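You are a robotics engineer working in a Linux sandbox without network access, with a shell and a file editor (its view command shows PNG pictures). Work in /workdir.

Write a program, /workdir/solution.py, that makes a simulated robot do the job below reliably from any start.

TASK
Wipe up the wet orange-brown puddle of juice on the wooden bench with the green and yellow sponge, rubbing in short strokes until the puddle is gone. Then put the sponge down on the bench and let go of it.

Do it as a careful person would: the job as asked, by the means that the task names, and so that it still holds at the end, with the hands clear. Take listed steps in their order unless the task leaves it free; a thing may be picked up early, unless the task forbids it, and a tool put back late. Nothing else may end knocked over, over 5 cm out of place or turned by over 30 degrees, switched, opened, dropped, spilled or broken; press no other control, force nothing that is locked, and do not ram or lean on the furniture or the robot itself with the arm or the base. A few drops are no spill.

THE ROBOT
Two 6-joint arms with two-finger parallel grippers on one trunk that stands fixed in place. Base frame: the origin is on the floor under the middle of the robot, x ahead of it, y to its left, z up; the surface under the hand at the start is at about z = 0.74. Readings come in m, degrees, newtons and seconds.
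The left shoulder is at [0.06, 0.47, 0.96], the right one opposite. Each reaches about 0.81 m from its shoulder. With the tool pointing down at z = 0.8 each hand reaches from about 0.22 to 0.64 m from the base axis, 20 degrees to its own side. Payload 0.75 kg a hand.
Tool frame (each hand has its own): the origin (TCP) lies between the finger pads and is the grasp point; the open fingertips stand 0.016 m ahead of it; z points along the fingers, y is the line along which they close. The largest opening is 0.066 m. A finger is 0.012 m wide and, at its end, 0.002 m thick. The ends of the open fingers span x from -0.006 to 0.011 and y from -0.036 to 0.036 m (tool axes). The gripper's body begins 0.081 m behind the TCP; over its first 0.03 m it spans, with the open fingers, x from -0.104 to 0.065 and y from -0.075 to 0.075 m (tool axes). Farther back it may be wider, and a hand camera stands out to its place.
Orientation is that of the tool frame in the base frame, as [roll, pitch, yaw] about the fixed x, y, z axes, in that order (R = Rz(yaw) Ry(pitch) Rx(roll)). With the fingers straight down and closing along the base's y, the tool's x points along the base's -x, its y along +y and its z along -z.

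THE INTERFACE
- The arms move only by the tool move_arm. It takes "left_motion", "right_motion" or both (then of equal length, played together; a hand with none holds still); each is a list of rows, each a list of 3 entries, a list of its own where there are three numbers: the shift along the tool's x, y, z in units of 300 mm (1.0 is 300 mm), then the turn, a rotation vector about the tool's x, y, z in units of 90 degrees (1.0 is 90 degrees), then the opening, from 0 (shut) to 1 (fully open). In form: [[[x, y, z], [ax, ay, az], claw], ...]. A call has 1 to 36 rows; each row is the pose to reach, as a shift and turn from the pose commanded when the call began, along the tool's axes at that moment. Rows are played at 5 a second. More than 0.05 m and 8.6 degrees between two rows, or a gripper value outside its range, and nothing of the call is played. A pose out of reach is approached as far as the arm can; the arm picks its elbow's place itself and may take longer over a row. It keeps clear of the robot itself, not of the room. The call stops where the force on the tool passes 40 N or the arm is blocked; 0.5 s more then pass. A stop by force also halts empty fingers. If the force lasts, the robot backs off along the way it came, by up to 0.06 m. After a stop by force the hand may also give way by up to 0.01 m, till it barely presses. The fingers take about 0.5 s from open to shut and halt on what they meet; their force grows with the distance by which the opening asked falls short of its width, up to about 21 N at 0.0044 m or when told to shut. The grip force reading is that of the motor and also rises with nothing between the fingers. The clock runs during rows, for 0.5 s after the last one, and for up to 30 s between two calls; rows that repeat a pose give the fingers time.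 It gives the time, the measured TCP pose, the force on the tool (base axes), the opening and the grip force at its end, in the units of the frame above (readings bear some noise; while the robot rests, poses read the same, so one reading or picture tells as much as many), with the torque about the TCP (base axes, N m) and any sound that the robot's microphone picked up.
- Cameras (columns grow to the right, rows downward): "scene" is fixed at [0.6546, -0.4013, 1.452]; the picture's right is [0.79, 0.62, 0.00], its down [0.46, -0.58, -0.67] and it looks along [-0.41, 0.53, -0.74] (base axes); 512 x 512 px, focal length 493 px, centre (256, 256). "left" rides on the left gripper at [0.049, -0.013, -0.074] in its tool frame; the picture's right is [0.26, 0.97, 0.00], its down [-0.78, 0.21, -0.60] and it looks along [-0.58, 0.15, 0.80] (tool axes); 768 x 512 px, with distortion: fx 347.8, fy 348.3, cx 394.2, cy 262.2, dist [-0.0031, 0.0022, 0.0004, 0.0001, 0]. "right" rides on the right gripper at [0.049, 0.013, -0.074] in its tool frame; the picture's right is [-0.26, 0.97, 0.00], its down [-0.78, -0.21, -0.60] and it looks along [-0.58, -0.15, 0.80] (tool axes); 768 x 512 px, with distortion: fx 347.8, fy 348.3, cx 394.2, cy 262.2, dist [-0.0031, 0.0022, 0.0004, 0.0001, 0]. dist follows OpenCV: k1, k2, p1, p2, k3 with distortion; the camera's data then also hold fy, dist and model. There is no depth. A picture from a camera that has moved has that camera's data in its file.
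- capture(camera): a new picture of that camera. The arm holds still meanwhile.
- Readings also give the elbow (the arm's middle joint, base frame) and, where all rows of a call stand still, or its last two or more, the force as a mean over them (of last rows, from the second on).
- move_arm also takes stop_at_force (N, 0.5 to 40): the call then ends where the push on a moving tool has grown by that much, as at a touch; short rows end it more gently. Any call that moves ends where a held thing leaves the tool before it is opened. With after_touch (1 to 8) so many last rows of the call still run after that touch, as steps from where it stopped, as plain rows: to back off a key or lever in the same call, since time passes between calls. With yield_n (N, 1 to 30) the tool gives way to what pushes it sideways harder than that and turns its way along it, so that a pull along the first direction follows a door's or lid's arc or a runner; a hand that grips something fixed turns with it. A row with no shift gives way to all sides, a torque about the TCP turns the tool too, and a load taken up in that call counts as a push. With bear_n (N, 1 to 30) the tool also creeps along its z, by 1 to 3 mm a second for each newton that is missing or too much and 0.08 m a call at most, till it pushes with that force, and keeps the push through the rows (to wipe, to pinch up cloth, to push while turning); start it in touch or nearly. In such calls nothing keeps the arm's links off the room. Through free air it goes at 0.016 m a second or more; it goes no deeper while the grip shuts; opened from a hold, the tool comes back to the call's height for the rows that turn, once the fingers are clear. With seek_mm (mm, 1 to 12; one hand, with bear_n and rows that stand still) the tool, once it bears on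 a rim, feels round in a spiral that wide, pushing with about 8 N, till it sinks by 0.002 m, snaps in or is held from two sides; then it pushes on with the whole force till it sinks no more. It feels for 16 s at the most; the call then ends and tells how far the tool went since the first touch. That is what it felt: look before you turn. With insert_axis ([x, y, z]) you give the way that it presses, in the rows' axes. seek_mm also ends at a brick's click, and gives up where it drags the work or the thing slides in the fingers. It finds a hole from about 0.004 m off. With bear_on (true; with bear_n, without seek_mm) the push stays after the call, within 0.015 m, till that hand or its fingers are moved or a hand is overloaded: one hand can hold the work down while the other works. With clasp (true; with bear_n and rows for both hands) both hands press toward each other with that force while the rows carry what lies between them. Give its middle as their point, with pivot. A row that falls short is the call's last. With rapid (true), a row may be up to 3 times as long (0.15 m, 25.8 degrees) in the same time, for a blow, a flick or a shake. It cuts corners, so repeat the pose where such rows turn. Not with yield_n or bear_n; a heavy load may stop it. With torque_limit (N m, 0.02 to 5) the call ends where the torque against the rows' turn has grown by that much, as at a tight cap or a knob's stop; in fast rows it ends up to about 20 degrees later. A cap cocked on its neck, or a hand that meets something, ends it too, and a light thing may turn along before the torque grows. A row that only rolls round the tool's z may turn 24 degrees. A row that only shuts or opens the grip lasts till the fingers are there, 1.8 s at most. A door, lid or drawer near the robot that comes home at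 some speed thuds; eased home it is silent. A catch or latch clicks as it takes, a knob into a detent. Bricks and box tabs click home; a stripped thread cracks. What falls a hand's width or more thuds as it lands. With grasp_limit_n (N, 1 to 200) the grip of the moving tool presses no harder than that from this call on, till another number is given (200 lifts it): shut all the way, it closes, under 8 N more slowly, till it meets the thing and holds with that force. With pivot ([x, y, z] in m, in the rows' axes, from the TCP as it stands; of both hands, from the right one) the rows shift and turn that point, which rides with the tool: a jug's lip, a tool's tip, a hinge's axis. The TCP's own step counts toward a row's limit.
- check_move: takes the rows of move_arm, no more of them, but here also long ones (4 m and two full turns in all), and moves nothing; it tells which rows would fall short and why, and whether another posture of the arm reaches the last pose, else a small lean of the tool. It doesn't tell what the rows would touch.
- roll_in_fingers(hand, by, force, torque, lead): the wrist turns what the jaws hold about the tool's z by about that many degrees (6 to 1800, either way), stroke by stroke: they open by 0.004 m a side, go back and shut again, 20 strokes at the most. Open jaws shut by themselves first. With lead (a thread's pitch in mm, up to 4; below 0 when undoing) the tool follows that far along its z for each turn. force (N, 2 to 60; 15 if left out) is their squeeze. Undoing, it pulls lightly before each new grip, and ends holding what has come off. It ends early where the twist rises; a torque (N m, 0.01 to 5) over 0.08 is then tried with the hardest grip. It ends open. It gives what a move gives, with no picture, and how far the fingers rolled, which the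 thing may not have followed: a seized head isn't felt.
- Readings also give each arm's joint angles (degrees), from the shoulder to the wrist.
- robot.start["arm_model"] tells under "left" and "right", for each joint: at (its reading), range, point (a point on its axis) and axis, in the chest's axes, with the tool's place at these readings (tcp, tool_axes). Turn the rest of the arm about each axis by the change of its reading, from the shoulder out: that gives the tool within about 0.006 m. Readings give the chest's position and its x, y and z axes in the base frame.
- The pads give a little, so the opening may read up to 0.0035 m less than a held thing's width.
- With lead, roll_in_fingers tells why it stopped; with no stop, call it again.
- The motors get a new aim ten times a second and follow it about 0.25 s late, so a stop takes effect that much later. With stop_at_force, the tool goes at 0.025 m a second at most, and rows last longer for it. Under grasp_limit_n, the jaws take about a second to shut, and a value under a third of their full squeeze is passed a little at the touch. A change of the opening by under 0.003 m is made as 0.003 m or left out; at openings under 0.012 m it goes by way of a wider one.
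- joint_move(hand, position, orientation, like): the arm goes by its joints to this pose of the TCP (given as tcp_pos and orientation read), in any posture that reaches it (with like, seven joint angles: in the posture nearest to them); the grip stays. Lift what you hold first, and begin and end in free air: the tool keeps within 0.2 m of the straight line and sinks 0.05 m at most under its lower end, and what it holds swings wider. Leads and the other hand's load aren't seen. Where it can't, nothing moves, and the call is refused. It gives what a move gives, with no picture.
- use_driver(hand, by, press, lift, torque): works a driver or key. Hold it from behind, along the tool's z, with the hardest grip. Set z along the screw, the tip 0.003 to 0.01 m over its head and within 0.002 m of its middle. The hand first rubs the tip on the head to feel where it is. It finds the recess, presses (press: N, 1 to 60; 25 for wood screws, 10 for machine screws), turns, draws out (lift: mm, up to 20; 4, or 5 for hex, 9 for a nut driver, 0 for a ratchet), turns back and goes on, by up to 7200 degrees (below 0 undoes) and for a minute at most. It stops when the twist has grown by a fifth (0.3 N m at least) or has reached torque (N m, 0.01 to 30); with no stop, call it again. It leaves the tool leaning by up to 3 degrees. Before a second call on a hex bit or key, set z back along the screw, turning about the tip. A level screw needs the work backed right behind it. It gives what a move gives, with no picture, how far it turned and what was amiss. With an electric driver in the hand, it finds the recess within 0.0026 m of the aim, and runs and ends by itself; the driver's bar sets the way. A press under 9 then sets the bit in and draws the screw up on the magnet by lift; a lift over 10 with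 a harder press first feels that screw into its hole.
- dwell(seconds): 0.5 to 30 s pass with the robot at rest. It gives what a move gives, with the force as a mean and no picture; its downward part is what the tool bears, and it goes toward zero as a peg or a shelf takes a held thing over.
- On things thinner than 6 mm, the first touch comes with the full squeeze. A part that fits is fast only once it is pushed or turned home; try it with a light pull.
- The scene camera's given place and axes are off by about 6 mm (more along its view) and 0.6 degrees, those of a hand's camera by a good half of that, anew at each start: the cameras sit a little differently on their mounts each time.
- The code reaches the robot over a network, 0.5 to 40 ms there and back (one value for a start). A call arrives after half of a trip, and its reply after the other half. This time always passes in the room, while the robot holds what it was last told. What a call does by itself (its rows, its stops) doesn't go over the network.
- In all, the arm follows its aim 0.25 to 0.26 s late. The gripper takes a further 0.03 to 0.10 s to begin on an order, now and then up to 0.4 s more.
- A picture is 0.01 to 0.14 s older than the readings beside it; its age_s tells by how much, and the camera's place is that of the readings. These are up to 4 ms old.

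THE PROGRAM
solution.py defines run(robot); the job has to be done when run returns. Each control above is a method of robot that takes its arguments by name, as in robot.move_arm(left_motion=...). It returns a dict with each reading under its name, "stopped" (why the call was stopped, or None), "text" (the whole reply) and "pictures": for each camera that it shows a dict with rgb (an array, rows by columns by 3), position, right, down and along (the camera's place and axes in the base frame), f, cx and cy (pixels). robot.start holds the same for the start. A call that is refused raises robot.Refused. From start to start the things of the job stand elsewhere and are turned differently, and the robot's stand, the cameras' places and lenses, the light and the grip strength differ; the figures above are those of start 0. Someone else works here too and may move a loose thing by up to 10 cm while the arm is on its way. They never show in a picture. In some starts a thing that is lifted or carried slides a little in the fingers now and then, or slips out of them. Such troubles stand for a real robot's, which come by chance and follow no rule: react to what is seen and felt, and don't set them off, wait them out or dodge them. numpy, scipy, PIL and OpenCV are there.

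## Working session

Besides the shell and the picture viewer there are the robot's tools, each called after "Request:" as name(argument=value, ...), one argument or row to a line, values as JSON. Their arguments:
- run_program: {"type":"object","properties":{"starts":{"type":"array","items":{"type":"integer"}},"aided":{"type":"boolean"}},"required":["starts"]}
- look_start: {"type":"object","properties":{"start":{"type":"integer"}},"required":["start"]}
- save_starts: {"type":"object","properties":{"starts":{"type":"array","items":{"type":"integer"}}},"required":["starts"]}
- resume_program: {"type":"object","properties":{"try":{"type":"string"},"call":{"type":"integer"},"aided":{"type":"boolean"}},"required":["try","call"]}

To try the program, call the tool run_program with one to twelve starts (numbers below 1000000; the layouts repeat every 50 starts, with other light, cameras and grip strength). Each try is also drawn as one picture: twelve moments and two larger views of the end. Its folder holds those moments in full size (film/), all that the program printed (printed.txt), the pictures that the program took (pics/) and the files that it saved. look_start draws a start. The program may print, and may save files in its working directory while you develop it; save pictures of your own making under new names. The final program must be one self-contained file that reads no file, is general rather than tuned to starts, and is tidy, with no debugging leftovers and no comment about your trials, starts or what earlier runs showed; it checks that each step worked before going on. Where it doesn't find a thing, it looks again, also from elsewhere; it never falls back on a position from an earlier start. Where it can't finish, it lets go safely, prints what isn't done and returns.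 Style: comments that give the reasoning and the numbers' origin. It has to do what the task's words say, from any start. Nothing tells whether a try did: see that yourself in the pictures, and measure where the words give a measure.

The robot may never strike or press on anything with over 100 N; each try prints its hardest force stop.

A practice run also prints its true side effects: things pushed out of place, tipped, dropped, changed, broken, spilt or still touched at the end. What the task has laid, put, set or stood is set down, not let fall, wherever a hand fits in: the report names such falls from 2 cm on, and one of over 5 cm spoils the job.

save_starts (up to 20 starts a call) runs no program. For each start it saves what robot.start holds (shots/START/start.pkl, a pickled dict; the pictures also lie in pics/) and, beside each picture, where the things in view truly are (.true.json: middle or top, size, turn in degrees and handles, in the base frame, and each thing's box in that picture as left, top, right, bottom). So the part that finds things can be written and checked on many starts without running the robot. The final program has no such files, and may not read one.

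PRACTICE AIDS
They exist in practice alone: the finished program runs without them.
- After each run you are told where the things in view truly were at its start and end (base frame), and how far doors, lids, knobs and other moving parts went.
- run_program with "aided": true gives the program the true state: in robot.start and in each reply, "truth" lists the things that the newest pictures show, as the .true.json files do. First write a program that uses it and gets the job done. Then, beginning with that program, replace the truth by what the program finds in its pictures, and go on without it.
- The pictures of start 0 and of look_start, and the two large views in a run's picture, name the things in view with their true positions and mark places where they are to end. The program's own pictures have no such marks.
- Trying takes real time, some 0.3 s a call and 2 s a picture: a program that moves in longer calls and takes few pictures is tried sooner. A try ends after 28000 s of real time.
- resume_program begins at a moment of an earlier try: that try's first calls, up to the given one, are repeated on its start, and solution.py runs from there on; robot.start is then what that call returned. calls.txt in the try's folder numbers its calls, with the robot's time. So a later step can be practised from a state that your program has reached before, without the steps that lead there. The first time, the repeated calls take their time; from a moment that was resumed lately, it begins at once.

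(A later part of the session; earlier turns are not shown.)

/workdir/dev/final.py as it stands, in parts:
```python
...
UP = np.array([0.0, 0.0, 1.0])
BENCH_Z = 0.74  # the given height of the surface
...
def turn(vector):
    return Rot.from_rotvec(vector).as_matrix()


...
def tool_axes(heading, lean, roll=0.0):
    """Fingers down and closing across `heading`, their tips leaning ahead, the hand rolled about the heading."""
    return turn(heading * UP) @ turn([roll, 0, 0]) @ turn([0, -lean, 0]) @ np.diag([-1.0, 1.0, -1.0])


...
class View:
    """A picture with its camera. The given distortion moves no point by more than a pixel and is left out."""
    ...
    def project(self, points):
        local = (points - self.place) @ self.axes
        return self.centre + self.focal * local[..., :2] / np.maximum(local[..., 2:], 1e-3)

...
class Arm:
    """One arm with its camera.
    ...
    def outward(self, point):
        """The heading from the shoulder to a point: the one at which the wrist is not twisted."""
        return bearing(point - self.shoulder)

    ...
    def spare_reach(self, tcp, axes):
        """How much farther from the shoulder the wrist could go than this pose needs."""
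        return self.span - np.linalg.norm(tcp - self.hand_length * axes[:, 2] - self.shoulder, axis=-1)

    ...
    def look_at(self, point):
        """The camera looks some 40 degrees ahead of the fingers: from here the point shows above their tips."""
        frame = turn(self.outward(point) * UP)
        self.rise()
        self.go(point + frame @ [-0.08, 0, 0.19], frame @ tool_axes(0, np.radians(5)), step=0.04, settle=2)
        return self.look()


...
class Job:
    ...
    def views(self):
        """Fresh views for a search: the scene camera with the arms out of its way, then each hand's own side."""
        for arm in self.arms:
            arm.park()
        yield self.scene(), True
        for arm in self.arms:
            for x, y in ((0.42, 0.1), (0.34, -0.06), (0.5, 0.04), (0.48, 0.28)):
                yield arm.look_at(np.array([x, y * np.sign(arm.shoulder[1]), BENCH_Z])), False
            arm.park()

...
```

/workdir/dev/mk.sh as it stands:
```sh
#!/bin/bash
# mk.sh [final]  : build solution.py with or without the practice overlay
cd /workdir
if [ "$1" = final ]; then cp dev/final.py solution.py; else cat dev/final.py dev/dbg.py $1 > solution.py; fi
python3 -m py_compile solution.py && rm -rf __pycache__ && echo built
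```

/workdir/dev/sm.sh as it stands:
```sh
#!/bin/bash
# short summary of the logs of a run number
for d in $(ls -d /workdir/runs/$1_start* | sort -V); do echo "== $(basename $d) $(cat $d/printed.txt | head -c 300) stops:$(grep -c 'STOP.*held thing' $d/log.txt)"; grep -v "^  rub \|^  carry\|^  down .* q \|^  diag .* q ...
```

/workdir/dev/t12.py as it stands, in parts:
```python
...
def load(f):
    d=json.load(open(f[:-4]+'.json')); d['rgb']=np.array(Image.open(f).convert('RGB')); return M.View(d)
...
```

View /workdir/dev/a.png

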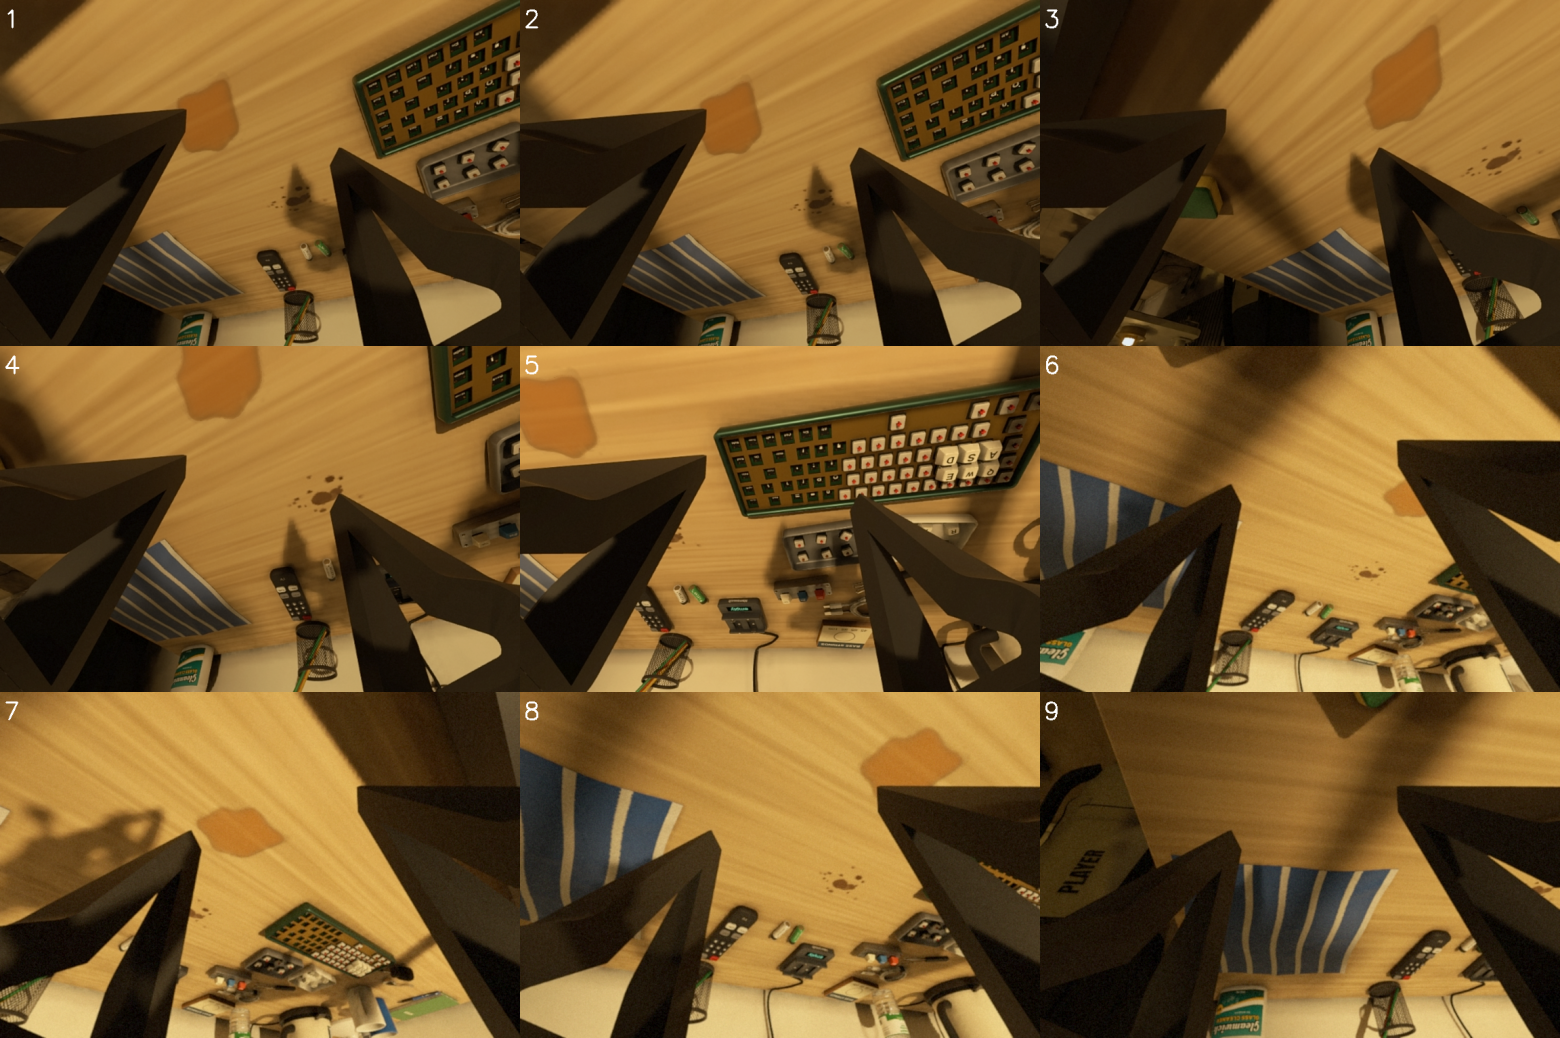

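```bash
cd /workdir && cat > dev/t13.py <<'E'
import sys,pickle,glob; sys.path.insert(0,'dev')
from final import *
st=pickle.load(open(sorted(glob.glob('shots/*/start.pkl'))[0],'rb'))
class R: start=st
arms=[Arm(R,'left'),Arm(R,'right')]
def fmask(hand):
    f=sorted(glob.glob(f'runs/019_start58/pics/*_{hand}.png'))[1:]
    m=np.max([cv2.GaussianBlur(cv2.imread(x)[...,2],(0,0),2) for x in f],0)<75
    m[:120]=False
    return cv2.morphologyEx(m.astype(np.uint8),cv2.MORPH_OPEN,np.ones((9,9),np.uint8))>0
M={a.hand:fmask(a.hand) for a in arms}
xs=np.arange(0.25,0.621,0.02); ys=np.arange(-0.42,0.421,0.02)
G=np.stack(np.meshgrid(xs,ys,indexing='ij'),-1)
ang=np.linspace(0,2*np.pi,24,endpoint=False); ring=np.c_[0.045*np.cos(ang),0.045*np.sin(ang),0*ang]
P=np.dstack([G,np.full(G.shape[:2],0.772)])[:,:,None]+ring
def cover(arm,x,y):
    p=np.array([x,y*np.sign(arm.shoulder[1]),BENCH_Z]); fr=turn(arm.outward(p)*UP)
    tcp=p+fr@[-0.08,0,0.19]; ax=fr@tool_axes(0,np.radians(5))
    v=View(st['pictures'][arm.hand]); v.place=tcp+ax@arm.mount_place; v.axes=ax@arm.mount_axes
    uv=v.project(P).round().astype(int); ins=(uv[...,0]>5)&(uv[...,0]<762)&(uv[...,1]>5)&(uv[...,1]<506)
    ok=ins&~M[arm.hand][np.clip(uv[...,1],0,511),np.clip(uv[...,0],0,767)]
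    return (ok.mean(-1)>0.85)&(np.linalg.norm(P.mean(2)-v.place,axis=-1)<0.45), arm.spare_reach(tcp,ax), tcp
def show(c):
    for i in range(len(xs))[::-1]: print('%.2f '%xs[i]+''.join('.123456789'[min(k,9)] for k in c[i][::-1]))
    print('     y from +0.42 to -0.42')
if __name__=='__main__':
    v=View(st['pictures']['scene']); uv=v.project(P); show(((uv>3)&(uv<508)).all((-1,-2)).astype(int))
    for pts in eval(sys.argv[1]):
        print(pts,[np.round(np.r_[cover(arms[0],*p)[1],cover(arms[0],*p)[2][:2]],2).tolist() for p in pts]); show(sum(cover(a,*p)[0].astype(int) for a in arms for p in pts))
E
python3 dev/t13.py "[((0.42, 0.1), (0.34, -0.06), (0.5, 0.04), (0.48, 0.28)), ((0.32,0.3),(0.32,0.14),(0.32,-0.02),(0.46,0.04),(0.46,0.18),(0.46,0.32))]"
```

```text
0.61 .....111111111111111111111111..............
0.59 ..1111111111111111111111111111.............
0.57 111111111111111111111111111111.............
0.55 1111111111111111111111111111111............
0.53 11111111111111111111111111111111...........
0.51 111111111111111111111111111111111..........
0.49 1111111111111111111111111111111111.........
0.47 1111111111111111111111111111111111.........
0.45 11111111111111111111111111111111111........
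0.43 111111111111111111111111111111111111.......
0.41 1111111111111111111111111111111111111......
0.39 1111111111111111111111111111111111111......
0.37 11111111111111111111111111111111111111.....
0.35 111111111111111111111111111111111111111....
0.33 1111111111111111111111111111111111111111...
0.31 11111111111111111111111111111111111111111..
0.29 11111111111111111111111111111111111111111..
0.27 11111111111111111111111111111111111111111..
0.25 1111111111111111111111111111111111111111...
     y from +0.42 to -0.42
((0.42, 0.1), (0.34, -0.06), (0.5, 0.04), (0.48, 0.28)) [[0.15, 0.36, 0.16], [0.08, 0.3, 0.01], [0.06, 0.44, 0.1], [0.2, 0.41, 0.31]]
0.61 .....1211222222112344444322222212211111....
0.59 .....122122332111444444443222222221121.....
0.57 .....122122342113444444443412232221121.....
0.55 .....122212323334544444445511333221221.....
0.53 .....122213222234554444444422233321221.....
0.51 ...1112223122233445444433444322322222111...
0.49 11111112332113345443433334432211233221111..
0.47 1111111233222224544332333344222123322111111
0.45 1111111333222222444433223343222223331111111
0.43 .11111123332222233331122333322222332111111.
0.41 ......1222322222332133333332222232221......
0.39 ......1111112333232222322322222111111......
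0.37 .....111111112222232222232222211111111.....
0.35 .....1111111111222122222122211111111.......
0.33 .....11111111111122122211211...............
0.31 ................1112121111.................
0.29 .................111211111.................
0.27 ..................11...11..................
0.25 ..................1.....1..................
     y from +0.42 to -0.42
((0.32, 0.3), (0.32, 0.14), (0.32, -0.02), (0.46, 0.04), (0.46, 0.18), (0.46, 0.32)) [[0.33, 0.25, 0.34], [0.24, 0.27, 0.2], [0.12, 0.28, 0.05], [0.09, 0.41, 0.1], [0.17, 0.4, 0.23], [0.24, 0.39, 0.35]]
0.61 .1111111122322222222444322223322221111111.1
0.59 .1211111122322222224444422222332221111111.1
0.57 .111122221233223234444433322223322222221111
0.55 .11213222234323423354334433342253322222121.
0.53 ..1223222224453453443544434444333322223211.
0.51 ..1224223134555565334444444554433322234211.
0.49 .1222443223444666434444435465444323234422..
0.47 112224432233445554544443335654433223444221.
0.45 1111244422333455534343334455553332234441111
0.43 1111134423333335454433344555543333244331111
0.41 1111133333333343454432344444443333133331111
0.39 ....23334423424344555355544354322243333....
0.37 ...112223332223544445554443322333332221....
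0.35 111111133322222245544543333222233333111111.
0.33 1111111232222222233233344322222223211111111
0.31 1111111222222222212222223211111111111111111
0.29 111111111..11111..122222...11111..111111111
0.27 ..1111111...1111...12221...1111...1111111..
0.25 .....1111....111....121....111....1111.....
     y from +0.42 to -0.42
```

```bash
cd /workdir && python3 dev/t13.py "[[(x,y) for x in (0.31,0.45) for y in (0.3,0.2,0.1,0.0)], [(x,y) for x in (0.31,0.45) for y in (0.0,0.12,0.24)]]" | tail -42
```

```text
[(0.31, 0.3), (0.31, 0.2), (0.31, 0.1), (0.31, 0.0), (0.45, 0.3), (0.45, 0.2), (0.45, 0.1), (0.45, 0.0)] [[0.34, 0.24, 0.34], [0.29, 0.26, 0.26], [0.22, 0.27, 0.17], [0.14, 0.27, 0.07], [0.24, 0.38, 0.33], [0.19, 0.38, 0.25], [0.13, 0.39, 0.16], [0.07, 0.4, 0.06]]
0.61 ....112111224433344444444443334321111211...
0.59 1...112211234432444454544453344421112211...
0.57 11..123321334443444555444443354431123211..1
0.55 111.12333243446454445755444555544323321..11
0.53 111.12334444546766445665456555654334321..11
0.51 .21112336543667876566667655677554434321.111
0.49 .222222466446788557766666667886344543212121
0.47 123223345433678766767566766676543455332222.
0.45 1333233334345657777656676766665533443322331
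0.43 1122233443455656565676657756566533443321221
0.41 1122223444445655555676765666566433443212221
0.39 ..2222233545455566577876456664445533222221.
0.37 ..1122223455557566667765666555544322112111.
0.35 1.2222222443344665644565555543444422222211.
0.33 1112222233333444445454446443333343322222111
0.31 1111122232233322344443433443222212222211111
0.29 1111112221112222232222222211122111222111111
0.27 .11111112111121111112221111111111121111111.
0.25 ....111111111.1111.11221.1111.111111111....
     y from +0.42 to -0.42
[(0.31, 0.0), (0.31, 0.12), (0.31, 0.24), (0.45, 0.0), (0.45, 0.12), (0.45, 0.24)] [[0.14, 0.27, 0.07], [0.23, 0.26, 0.19], [0.31, 0.25, 0.29], [0.07, 0.4, 0.06], [0.15, 0.39, 0.17], [0.21, 0.38, 0.28]]
0.61 .....1.11111332333443234443322321111..1....
0.59 .....1111112332334443244443323331111.11....
0.57 .....1111133334344333344544333343111.11....
0.55 .....1111133444453344444544344443211111....
0.53 1....112223344674444464443456544331211.....
0.51 11...113323445765555666444467644322221....1
0.49 111.1123344455665656655546557753332231...11
0.47 111111333333456656754555766455433323311.111
0.45 2111112333333446676644466655443433232111111
0.43 2111112223443444565664555654444443222111111
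0.41 11.1112223343444645566655555444432322111..1
0.39 111...1234332446664657654466442333321....11
0.37 111..11123444346664456555566432443211...111
0.35 1111111223333356554444544554333333221111111
0.33 1111111123333323444554434333333333211111111
0.31 ..111111223322223333333334421122211111111..
0.29 ....11111112122222222221221111121111111....
0.27 .....111111.11111.1122211.111111111111.....
0.25 .......11111.1111..11221..1111..1111.......
     y from +0.42 to -0.42
```

```bash
cd /workdir && python3 - <<'E'
import re
p='dev/final.py'
s=open(p).read()
a="""            for x, y in ((0.42, 0.1), (0.34, -0.06), (0.5, 0.04), (0.48, 0.28)):
                yield arm.look_at(np.array([x, y * np.sign(arm.shoulder[1]), BENCH_Z])), False
"""
b="""            for x in (0.31, 0.45):  # steps no larger than the free view above the fingertips
                for y in np.sign(arm.shoulder[1]) * np.array([0.0, 0.1, 0.2, 0.3]):
                    yield arm.look_at(np.array([x, y, BENCH_Z])), False
"""
assert s.count(a)==1
open(p,'w').write(s.replace(a,b))
p='dev/faults.py'
s=open(p).read()
s=re.sub(r"_TABLE = \{.*\}","_TABLE = {(393, 103): 'blind_scene'}",s)
open(p,'w').write(s)
E
dev/mk.sh dev/faults.py
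```

```text
built
```

Request:
run_program(
  starts=[58,77,70],
)

```text
start 58: the program ran to its end; ended at 135 s after 117 calls; force stops 0; side effects: none; picture: runs/020_start58/film.png
truly, at the start (base frame, m): sponge middle [0.321, -0.268, 0.756]; work bench top [0.685, 0.32, 0.74], turned -90.0 degrees; right key socket middle [0.445, 0.246, 0.747], slid to -0.0 (shut 0.0, open 0.0); down key socket middle [0.444, 0.265, 0.747], slid to -0.0 (shut 0.0, open 0.0); end key socket middle [0.464, 0.247, 0.747], slid to -0.0 (shut 0.0, open 0.0); up key socket middle [0.463, 0.266, 0.747], slid to -0.0 (shut 0.0, open 0.0); page down key socket middle [0.483, 0.248, 0.747], slid to -0.0 (shut 0.0, open 0.0); page up key socket middle [0.501, 0.249, 0.747], slid to -0.0 (shut 0.0, open 0.0); enter key socket middle [0.481, 0.278, 0.747], slid to -0.0 (shut 0.0, open 0.0); backslash key socket middle [0.5, 0.272, 0.747], slid to -0.0 (shut 0.0, open 0.0); home key socket middle [0.52, 0.25, 0.747], slid to -0.0 (shut 0.0, open 0.0); close bracket key socket middle [0.499, 0.296, 0.747], slid to -0.0 (shut 0.0, open 0.0); back key socket middle [0.519, 0.278, 0.747], slid to -0.0 (shut 0.0, open 0.0); equals key socket middle [0.517, 0.307, 0.747], slid to -0.0 (shut 0.0, open 0.0); minus key socket middle [0.516, 0.325, 0.747], slid to -0.0 (shut 0.0, open 0.0); half-built keyboard middle [0.475, 0.39, 0.75], turned -87.0 degrees
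truly, at the end (base frame, m): sponge middle [0.304, -0.034, 0.756]; work bench top [0.685, 0.32, 0.74], turned -90.0 degrees; ctrl key socket middle [0.442, 0.303, 0.747], slid to -0.0 (shut 0.0, open 0.0); left key socket middle [0.443, 0.284, 0.747], slid to -0.0 (shut 0.0, open 0.0); down key socket middle [0.444, 0.265, 0.747], slid to -0.0 (shut 0.0, open 0.0); letter keycap middle [0.471, 0.461, 0.768], turned -90.0 degrees; shift key socket middle [0.461, 0.292, 0.747], slid to -0.0 (shut 0.0, open 0.0); half-built keyboard middle [0.475, 0.39, 0.75], turned -87.0 degrees; right key socket middle [0.445, 0.246, 0.747], slid to -0.0 (shut 0.0, open 0.0); letter keycap middle [0.47, 0.48, 0.768], turned -90.0 degrees; quote key socket middle [0.479, 0.309, 0.747], slid to -0.0 (shut 0.0, open 0.0); up key socket middle [0.463, 0.266, 0.747], slid to -0.0 (shut 0.0, open 0.0); letter keycap middle [0.49, 0.467, 0.768], turned -90.0 degrees; letter keycap middle [0.469, 0.499, 0.768], turned -90.0 degrees; enter key socket middle [0.481, 0.278, 0.747], slid to -0.0 (shut 0.0, open 0.0); end key socket middle [0.464, 0.247, 0.747], slid to -0.0 (shut 0.0, open 0.0)
truly, parts that move: right key socket slides from 0 (shut) to 0 (open) mm: -0 at the start, -0 to -0 on the way, -0 at the end; down key socket slides from 0 (shut) to 0 (open) mm: -0 at the start, -0 to -0 on the way, -0 at the end; end key socket slides from 0 (shut) to 0 (open) mm: -0 at the start, -0 to -0 on the way, -0 at the end; up key socket slides from 0 (shut) to 0 (open) mm: -0 at the start, -0 to -0 on the way, -0 at the end; page down key socket slides from 0 (shut) to 0 (open) mm: -0 at the start, -0 to -0 on the way, -0 at the end; page up key socket slides from 0 (shut) to 0 (open) mm: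 -0 at the start, -0 to -0 on the way, -0 at the end; enter key socket slides from 0 (shut) to 0 (open) mm: -0 at the start, -0 to -0 on the way, -0 at the end; backslash key socket slides from 0 (shut) to 0 (open) mm: -0 at the start, -0 to -0 on the way, -0 at the end

start 77: the program ran to its end; ended at 146 s after 127 calls; force stops 0; side effects: none; picture: runs/020_start77/film.png
truly, at the start (base frame, m): sponge middle [0.262, -0.068, 0.756]; work bench top [0.685, 0.32, 0.74], turned -90.0 degrees; right key socket middle [0.445, 0.246, 0.747], slid to -0.0 (shut 0.0, open 0.0); down key socket middle [0.444, 0.265, 0.747], slid to -0.0 (shut 0.0, open 0.0); end key socket middle [0.464, 0.247, 0.747], slid to -0.0 (shut 0.0, open 0.0); left key socket middle [0.443, 0.284, 0.747], slid to -0.0 (shut 0.0, open 0.0); up key socket middle [0.463, 0.266, 0.747], slid to -0.0 (shut 0.0, open 0.0); page down key socket middle [0.483, 0.248, 0.747], slid to -0.0 (shut 0.0, open 0.0); shift key socket middle [0.461, 0.292, 0.747], slid to -0.0 (shut 0.0, open 0.0); enter key socket middle [0.481, 0.278, 0.747], slid to -0.0 (shut 0.0, open 0.0); page up key socket middle [0.501, 0.249, 0.747], slid to -0.0 (shut 0.0, open 0.0); backslash key socket middle [0.5, 0.272, 0.747], slid to -0.0 (shut 0.0, open 0.0); home key socket middle [0.52, 0.25, 0.747], slid to -0.0 (shut 0.0, open 0.0); quote key socket middle [0.479, 0.309, 0.747], slid to -0.0 (shut 0.0, open 0.0); close bracket key socket middle [0.499, 0.296, 0.747], slid to -0.0 (shut 0.0, open 0.0); back key socket middle [0.519, 0.278, 0.747], slid to -0.0 (shut 0.0, open 0.0)
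truly, at the end (base frame, m): sponge middle [0.302, -0.004, 0.756]; work bench top [0.685, 0.32, 0.74], turned -90.0 degrees; fn key socket middle [0.441, 0.322, 0.747], slid to -0.0 (shut 0.0, open 0.0); ctrl key socket middle [0.442, 0.303, 0.747], slid to -0.0 (shut 0.0, open 0.0); left key socket middle [0.443, 0.284, 0.747], slid to -0.0 (shut 0.0, open 0.0); slash key socket middle [0.46, 0.318, 0.747], slid to -0.0 (shut 0.0, open 0.0); down key socket middle [0.444, 0.265, 0.747], slid to -0.0 (shut 0.0, open 0.0); shift key socket middle [0.461, 0.292, 0.747], slid to -0.0 (shut 0.0, open 0.0); letter keycap middle [0.471, 0.461, 0.768], turned -90.0 degrees; right key socket middle [0.445, 0.246, 0.747], slid to -0.0 (shut 0.0, open 0.0); semicolon key socket middle [0.478, 0.328, 0.747], slid to -0.0 (shut 0.0, open 0.0); half-built keyboard middle [0.475, 0.39, 0.75], turned -87.0 degrees; up key socket middle [0.463, 0.266, 0.747], slid to -0.0 (shut 0.0, open 0.0); quote key socket middle [0.479, 0.309, 0.747], slid to -0.0 (shut 0.0, open 0.0); letter keycap middle [0.47, 0.48, 0.768], turned -90.0 degrees; end key socket middle [0.464, 0.247, 0.747], slid to -0.0 (shut 0.0, open 0.0)
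truly, parts that move: right key socket slides from 0 (shut) to 0 (open) mm: -0 at the start, -0 to -0 on the way, -0 at the end; down key socket slides from 0 (shut) to 0 (open) mm: -0 at the start, -0 to -0 on the way, -0 at the end; end key socket slides from 0 (shut) to 0 (open) mm: -0 at the start, -0 to -0 on the way, -0 at the end; left key socket slides from 0 (shut) to 0 (open) mm: -0 at the start, -0 to -0 on the way, -0 at the end; up key socket slides from 0 (shut) to 0 (open) mm: -0 at the start, -0 to -0 on the way, -0 at the end; page down key socket slides from 0 (shut) to 0 (open) mm: -0 at the start, -0 to -0 on the way, -0 at the end; shift key socket slides from 0 (shut) to 0 (open) mm: -0 at the start, -0 to -0 on the way, -0 at the end; enter key socket slides from 0 (shut) to 0 (open) mm: -0 at the start, -0 to -0 on the way, -0 at the end

start 70: the program ran to its end; ended at 132 s after 116 calls; force stops 0; side effects: none; picture: runs/020_start70/film.png
truly, at the start (base frame, m): sponge middle [0.461, -0.153, 0.756]; work bench top [0.735, 0.37, 0.74], turned -90.0 degrees; right key socket middle [0.495, 0.296, 0.747], slid to -0.0 (shut 0.0, open 0.0); down key socket middle [0.494, 0.315, 0.747], slid to -0.0 (shut 0.0, open 0.0); end key socket middle [0.514, 0.297, 0.747], slid to -0.0 (shut 0.0, open 0.0); up key socket middle [0.513, 0.316, 0.747], slid to -0.0 (shut 0.0, open 0.0); left key socket middle [0.493, 0.334, 0.747], slid to -0.0 (shut 0.0, open 0.0); page down key socket middle [0.533, 0.298, 0.747], slid to -0.0 (shut 0.0, open 0.0); shift key socket middle [0.511, 0.342, 0.747], slid to -0.0 (shut 0.0, open 0.0); enter key socket middle [0.531, 0.328, 0.747], slid to -0.0 (shut 0.0, open 0.0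); ctrl key socket middle [0.492, 0.353, 0.747], slid to -0.0 (shut 0.0, open 0.0); page up key socket middle [0.551, 0.299, 0.747], slid to -0.0 (shut 0.0, open 0.0); backslash key socket middle [0.55, 0.322, 0.747], slid to -0.0 (shut 0.0, open 0.0); fn key socket middle [0.491, 0.372, 0.747], slid to -0.0 (shut 0.0, open 0.0); slash key socket middle [0.51, 0.368, 0.747], slid to -0.0 (shut 0.0, open 0.0); quote key socket middle [0.529, 0.359, 0.747], slid to -0.0 (shut 0.0, open 0.0)
truly, at the end (base frame, m): sponge middle [0.3, -0.009, 0.756]; work bench top [0.735, 0.37, 0.74], turned -90.0 degrees; ctrl key socket middle [0.492, 0.353, 0.747], slid to -0.0 (shut 0.0, open 0.0); left key socket middle [0.493, 0.334, 0.747], slid to -0.0 (shut 0.0, open 0.0); down key socket middle [0.494, 0.315, 0.747], slid to -0.0 (shut 0.0, open 0.0); right key socket middle [0.495, 0.296, 0.747], slid to -0.0 (shut 0.0, open 0.0); slash key socket middle [0.51, 0.368, 0.747], slid to -0.0 (shut 0.0, open 0.0); shift key socket middle [0.511, 0.342, 0.747], slid to -0.0 (shut 0.0, open 0.0); up key socket middle [0.513, 0.316, 0.747], slid to -0.0 (shut 0.0, open 0.0); end key socket middle [0.514, 0.297, 0.747], slid to -0.0 (shut 0.0, open 0.0); quote key socket middle [0.529, 0.359, 0.747], slid to -0.0 (shut 0.0, open 0.0); enter key socket middle [0.531, 0.328, 0.747], slid to -0.0 (shut 0.0, open 0.0); page down key socket middle [0.533, 0.298, 0.747], slid to -0.0 (shut 0.0, open 0.0); half-built keyboard middle [0.525, 0.44, 0.75], turned -87.0 degrees; open bracket key socket middle [0.548, 0.365, 0.747], slid to -0.0 (shut 0.0, open 0.0); close bracket key socket middle [0.549, 0.346, 0.747], slid to -0.0 (shut 0.0, open 0.0)
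truly, parts that move: right key socket slides from 0 (shut) to 0 (open) mm: -0 at the start, -0 to -0 on the way, -0 at the end; down key socket slides from 0 (shut) to 0 (open) mm: -0 at the start, -0 to -0 on the way, -0 at the end; end key socket slides from 0 (shut) to 0 (open) mm: -0 at the start, -0 to -0 on the way, -0 at the end; up key socket slides from 0 (shut) to 0 (open) mm: -0 at the start, -0 to -0 on the way, -0 at the end; left key socket slides from 0 (shut) to 0 (open) mm: -0 at the start, -0 to -0 on the way, -0 at the end; page down key socket slides from 0 (shut) to 0 (open) mm: -0 at the start, -0 to -0 on the way, -0 at the end; shift key socket slides from 0 (shut) to 0 (open) mm: -0 at the start, -0 to -0 on the way, -0 at the end; enter key socket slides from 0 (shut) to 0 (open) mm: -0 at the start, -0 to -0 on the way, -0 at the end
```

```bash
cd /workdir && dev/sm.sh 020 | sed 's/find <lambda> False None|/-/g' | cut -c1-800; ls shots | wc -l; ls shots | tr '\n' ' '
```

```text
== 020_start58  stops:0
FAULT blind_scene|find <lambda> False (([ 298.6, -260.9, 772. ]), (0.62))|puddle [401.7 51.5] 4964 ref (([-1.3, 5.3]), 5132) spot [300. -34.]|grasp right [ 298.6 -260.9] swing -2 lean 5 wipes False|find <lambda> False (([ 321.2, -270. , 766.4]), (1.0))|find <lambda> False (([301. , -29.8, 768.1]), (0.72))|find <lambda> False (([300.6, -30. , 767.6]), (0.69))|find <lambda> False (([300.4, -30.3, 767.9]), (0.66))|find <lambda> False (([299.3, -29.9, 766.8]), (0.74))|find <lambda> False (([298.1, -29.8, 766.7]), (0.71))|find <lambda> False (([303.5, -34.7, 766.6]), (1.0))|grasp left [303.5 -34.7] swing -51 lean 5 wipes True|find <lambda> False (([297.1, -31.4, 769.5]), (1.0))|left 0.14 0 max 0.022 nan 0.02|find <lambda> False (([301.7, -33.6,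 770. ]), (1.0))|left 0.05 0 max 0.032 nan 0.00|lef
== 020_start70  stops:2
FAULT blind_scene|find <lambda> False (([ 459. , -143.1, 755.1]), (1.0))|puddle [448.4 119. ] 4840 ref (([-3.2, -1.2]), 4956) spot [300. 0.]|grasp right [ 459. -143.1] swing 33 lean 5 wipes False|find <lambda> False (([ 465.4, -156. , 766. ]), (1.0))|find <lambda> False (([303.6, -3.2, 766.7]), (1.0))|grasp left [303.6 -3.2] swing -54 lean 5 wipes True|find <lambda> False (([297.8, 15.2, 767.5]), (1.0))|left 0.14 0 max 0.043 nan 0.00|find <lambda> False (([299.6, 3.6, 766.3]), (1.0))|left 0.05 0 max 0.031 nan 0.00|left 0.1 0 max 0.036 nan 0.00|END dry True rounds 1 t 132.3|
== 020_start77  stops:2
FAULT blind_scene|find <lambda> False (([276. , -57.2, 754.4]), (0.76))|puddle [417.3 94.1] 5500 ref (([ -9.3, -20.4]), 5060) spot [300. 0.]|grasp left [276. -57.2] swing 51 lean 5 wipes True|find <lambda> False (([269.3, -61.8, 764.4]), (1.0))|left 0.14 0 max 0.133 nan 0.25|find <lambda> False (([313.3, 6.9, 766. ]), (1.0))|left 0.05 376 max 0.165 nan 0.00|grasp left [313.3 6.9] swing -1 lean 5 wipes True|find <lambda> False (([315.6, 4.8, 769.5]), (1.0))|left 0.14 0 max 0.126 nan 0.21|find <lambda> False (([311.3, 4.2, 766. ]), (1.0))|left 0.05 0 max 0.032 nan 0.00|left 0.1 0 max 0.031 nan 0.00|END dry True rounds 2 t 145.5|
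40
0 1 10 11 12 13 14 15 16 17 18 19 2 20 21 22 23 24 25 26 27 28 29 3 30 31 32 33 34 35 36 37 38 39 4 5 6 7 8 9 
```

```bash
cd /workdir && dev/mk.sh final && cmp solution.py dev/final.py && wc -l solution.py && awk 'length>120{print "long: "FNR}' solution.py; python3 -m pyflakes solution.py 2>&1 | head; grep -nEi "trial|tried|practice|debug|truth|open\(|earlier|start [0-9]|runs? " solution.py | cut -c1-150; sed -n '/^class Job/,/def grasp_options/p' solution.py
```

```text
built
880 solution.py
python3.13: No module named pyflakes
286:        # Of a partly hidden pad the longer side may be the sponge's width, so both ways are tried.
621:    The strokes run across the line from the shoulder: the first joint makes them, and the height holds.
class Job:
    def __init__(self, robot):
        self.robot = robot
        self.arms = Arm(robot, "left"), Arm(robot, "right")
        self.wiper = self.helper = None     # the arm on the puddle's side, and the other one
        self.puddle = self.close_up = None  # the puddle's mask as first found, and as the wiper's camera sees it
        self.offset = np.zeros(2)           # half the way from the first of these to the second
        self.wet = None                     # the places that are still to be wiped
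        self.spot = None                    # where the sponge is laid down
        self.rounds, self.failures, self.dry = 0, Counter(), False

    def scene(self):
        return View(self.robot.capture(camera="scene")["pictures"]["scene"])

    def views(self):
        """Fresh views for a search: the scene camera with the arms out of its way, then each hand's own side."""
        for arm in self.arms:
            arm.park()
        yield self.scene(), True
        for arm in self.arms:
            for x in (0.31, 0.45):  # steps no larger than the free view above the fingertips
                for y in np.sign(arm.shoulder[1]) * np.array([0.0, 0.1, 0.2, 0.3]):
                    yield arm.look_at(np.array([x, y, BENCH_Z])), False
            arm.park()

    def search_puddle(self):
        for view, _ in self.views():
            if (puddle := find_puddle(view)) is not None:
                return view, puddle
        raise Stuck("no puddle is to be seen")

    def search_sponge(self):
        for view, fixed in self.views():
            if sponge := find_sponge(view, fixed):
                return sponge
        raise Stuck("the sponge is not to be seen lying flat on the bench")

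    def choose_spot(self, view, sponge):
        """A place on bare wood, well in reach of both arms and, if it can be, 0.1 m from the juice."""
        points = np.dstack([MAP, np.full(MAP.shape[:2], BENCH_Z + HEIGHT)])
        spare = np.minimum(*(arm.spare_reach(points, tool_axes(0, 0)) for arm in self.arms))
        strange = (abs(redness(view)) > 0.08) & (np.linalg.norm(MAP - sponge.top[:2], axis=2) > 0.09)
        clutter = cv2.blur(strange.astype(np.float32), (65, 65))  # 13 cm: the sponge and the fingers' way out
        score = np.minimum(spare, 0.08) + 2 * np.minimum(distance_to(self.puddle), 0.1) - 0.3 * clutter
        # The hands reach in to 0.22 m; nearer than 0.30 m they would have no room to back off the sponge.
        score[(MAP[..., 0] < 0.30) | (spare < 0.02)] = -np.inf
        return points[np.unravel_index(score.argmax(), score.shape)]

    def survey(self):
        """Find the puddle, the sponge and a spot for it; gives the sponge."""
        view = View(self.robot.start["pictures"]["scene"])
        sponge, self.puddle = find_sponge(view, fixed=True), find_puddle(view)
        if self.puddle is None:
            view, self.puddle = self.search_puddle()
        sponge = sponge or self.search_sponge()
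        self.wet, self.spot = MAP[self.puddle], self.choose_spot(view, sponge)
        self.wiper, self.helper = sorted(self.arms, key=lambda arm: np.linalg.norm(arm.shoulder - middle(self.puddle)))
        self.helper.park()
        # The last check is made from this same pose, so it is known to show the juice, and where.
        close_up = find_puddle(self.wiper.look_at(middle(self.puddle)))
        if close_up is not None and (close_up & self.puddle).any():
            # Each camera is off by a centimetre or two, and in its own way, so the aim is midway between them.
            self.close_up, self.offset = close_up, (middle(close_up) - middle(self.puddle))[:2] / 2
            self.wet = np.vstack([self.wet + self.offset, MAP[close_up] - self.offset])
        return sponge

    def grasp_options(self, sponge):
```

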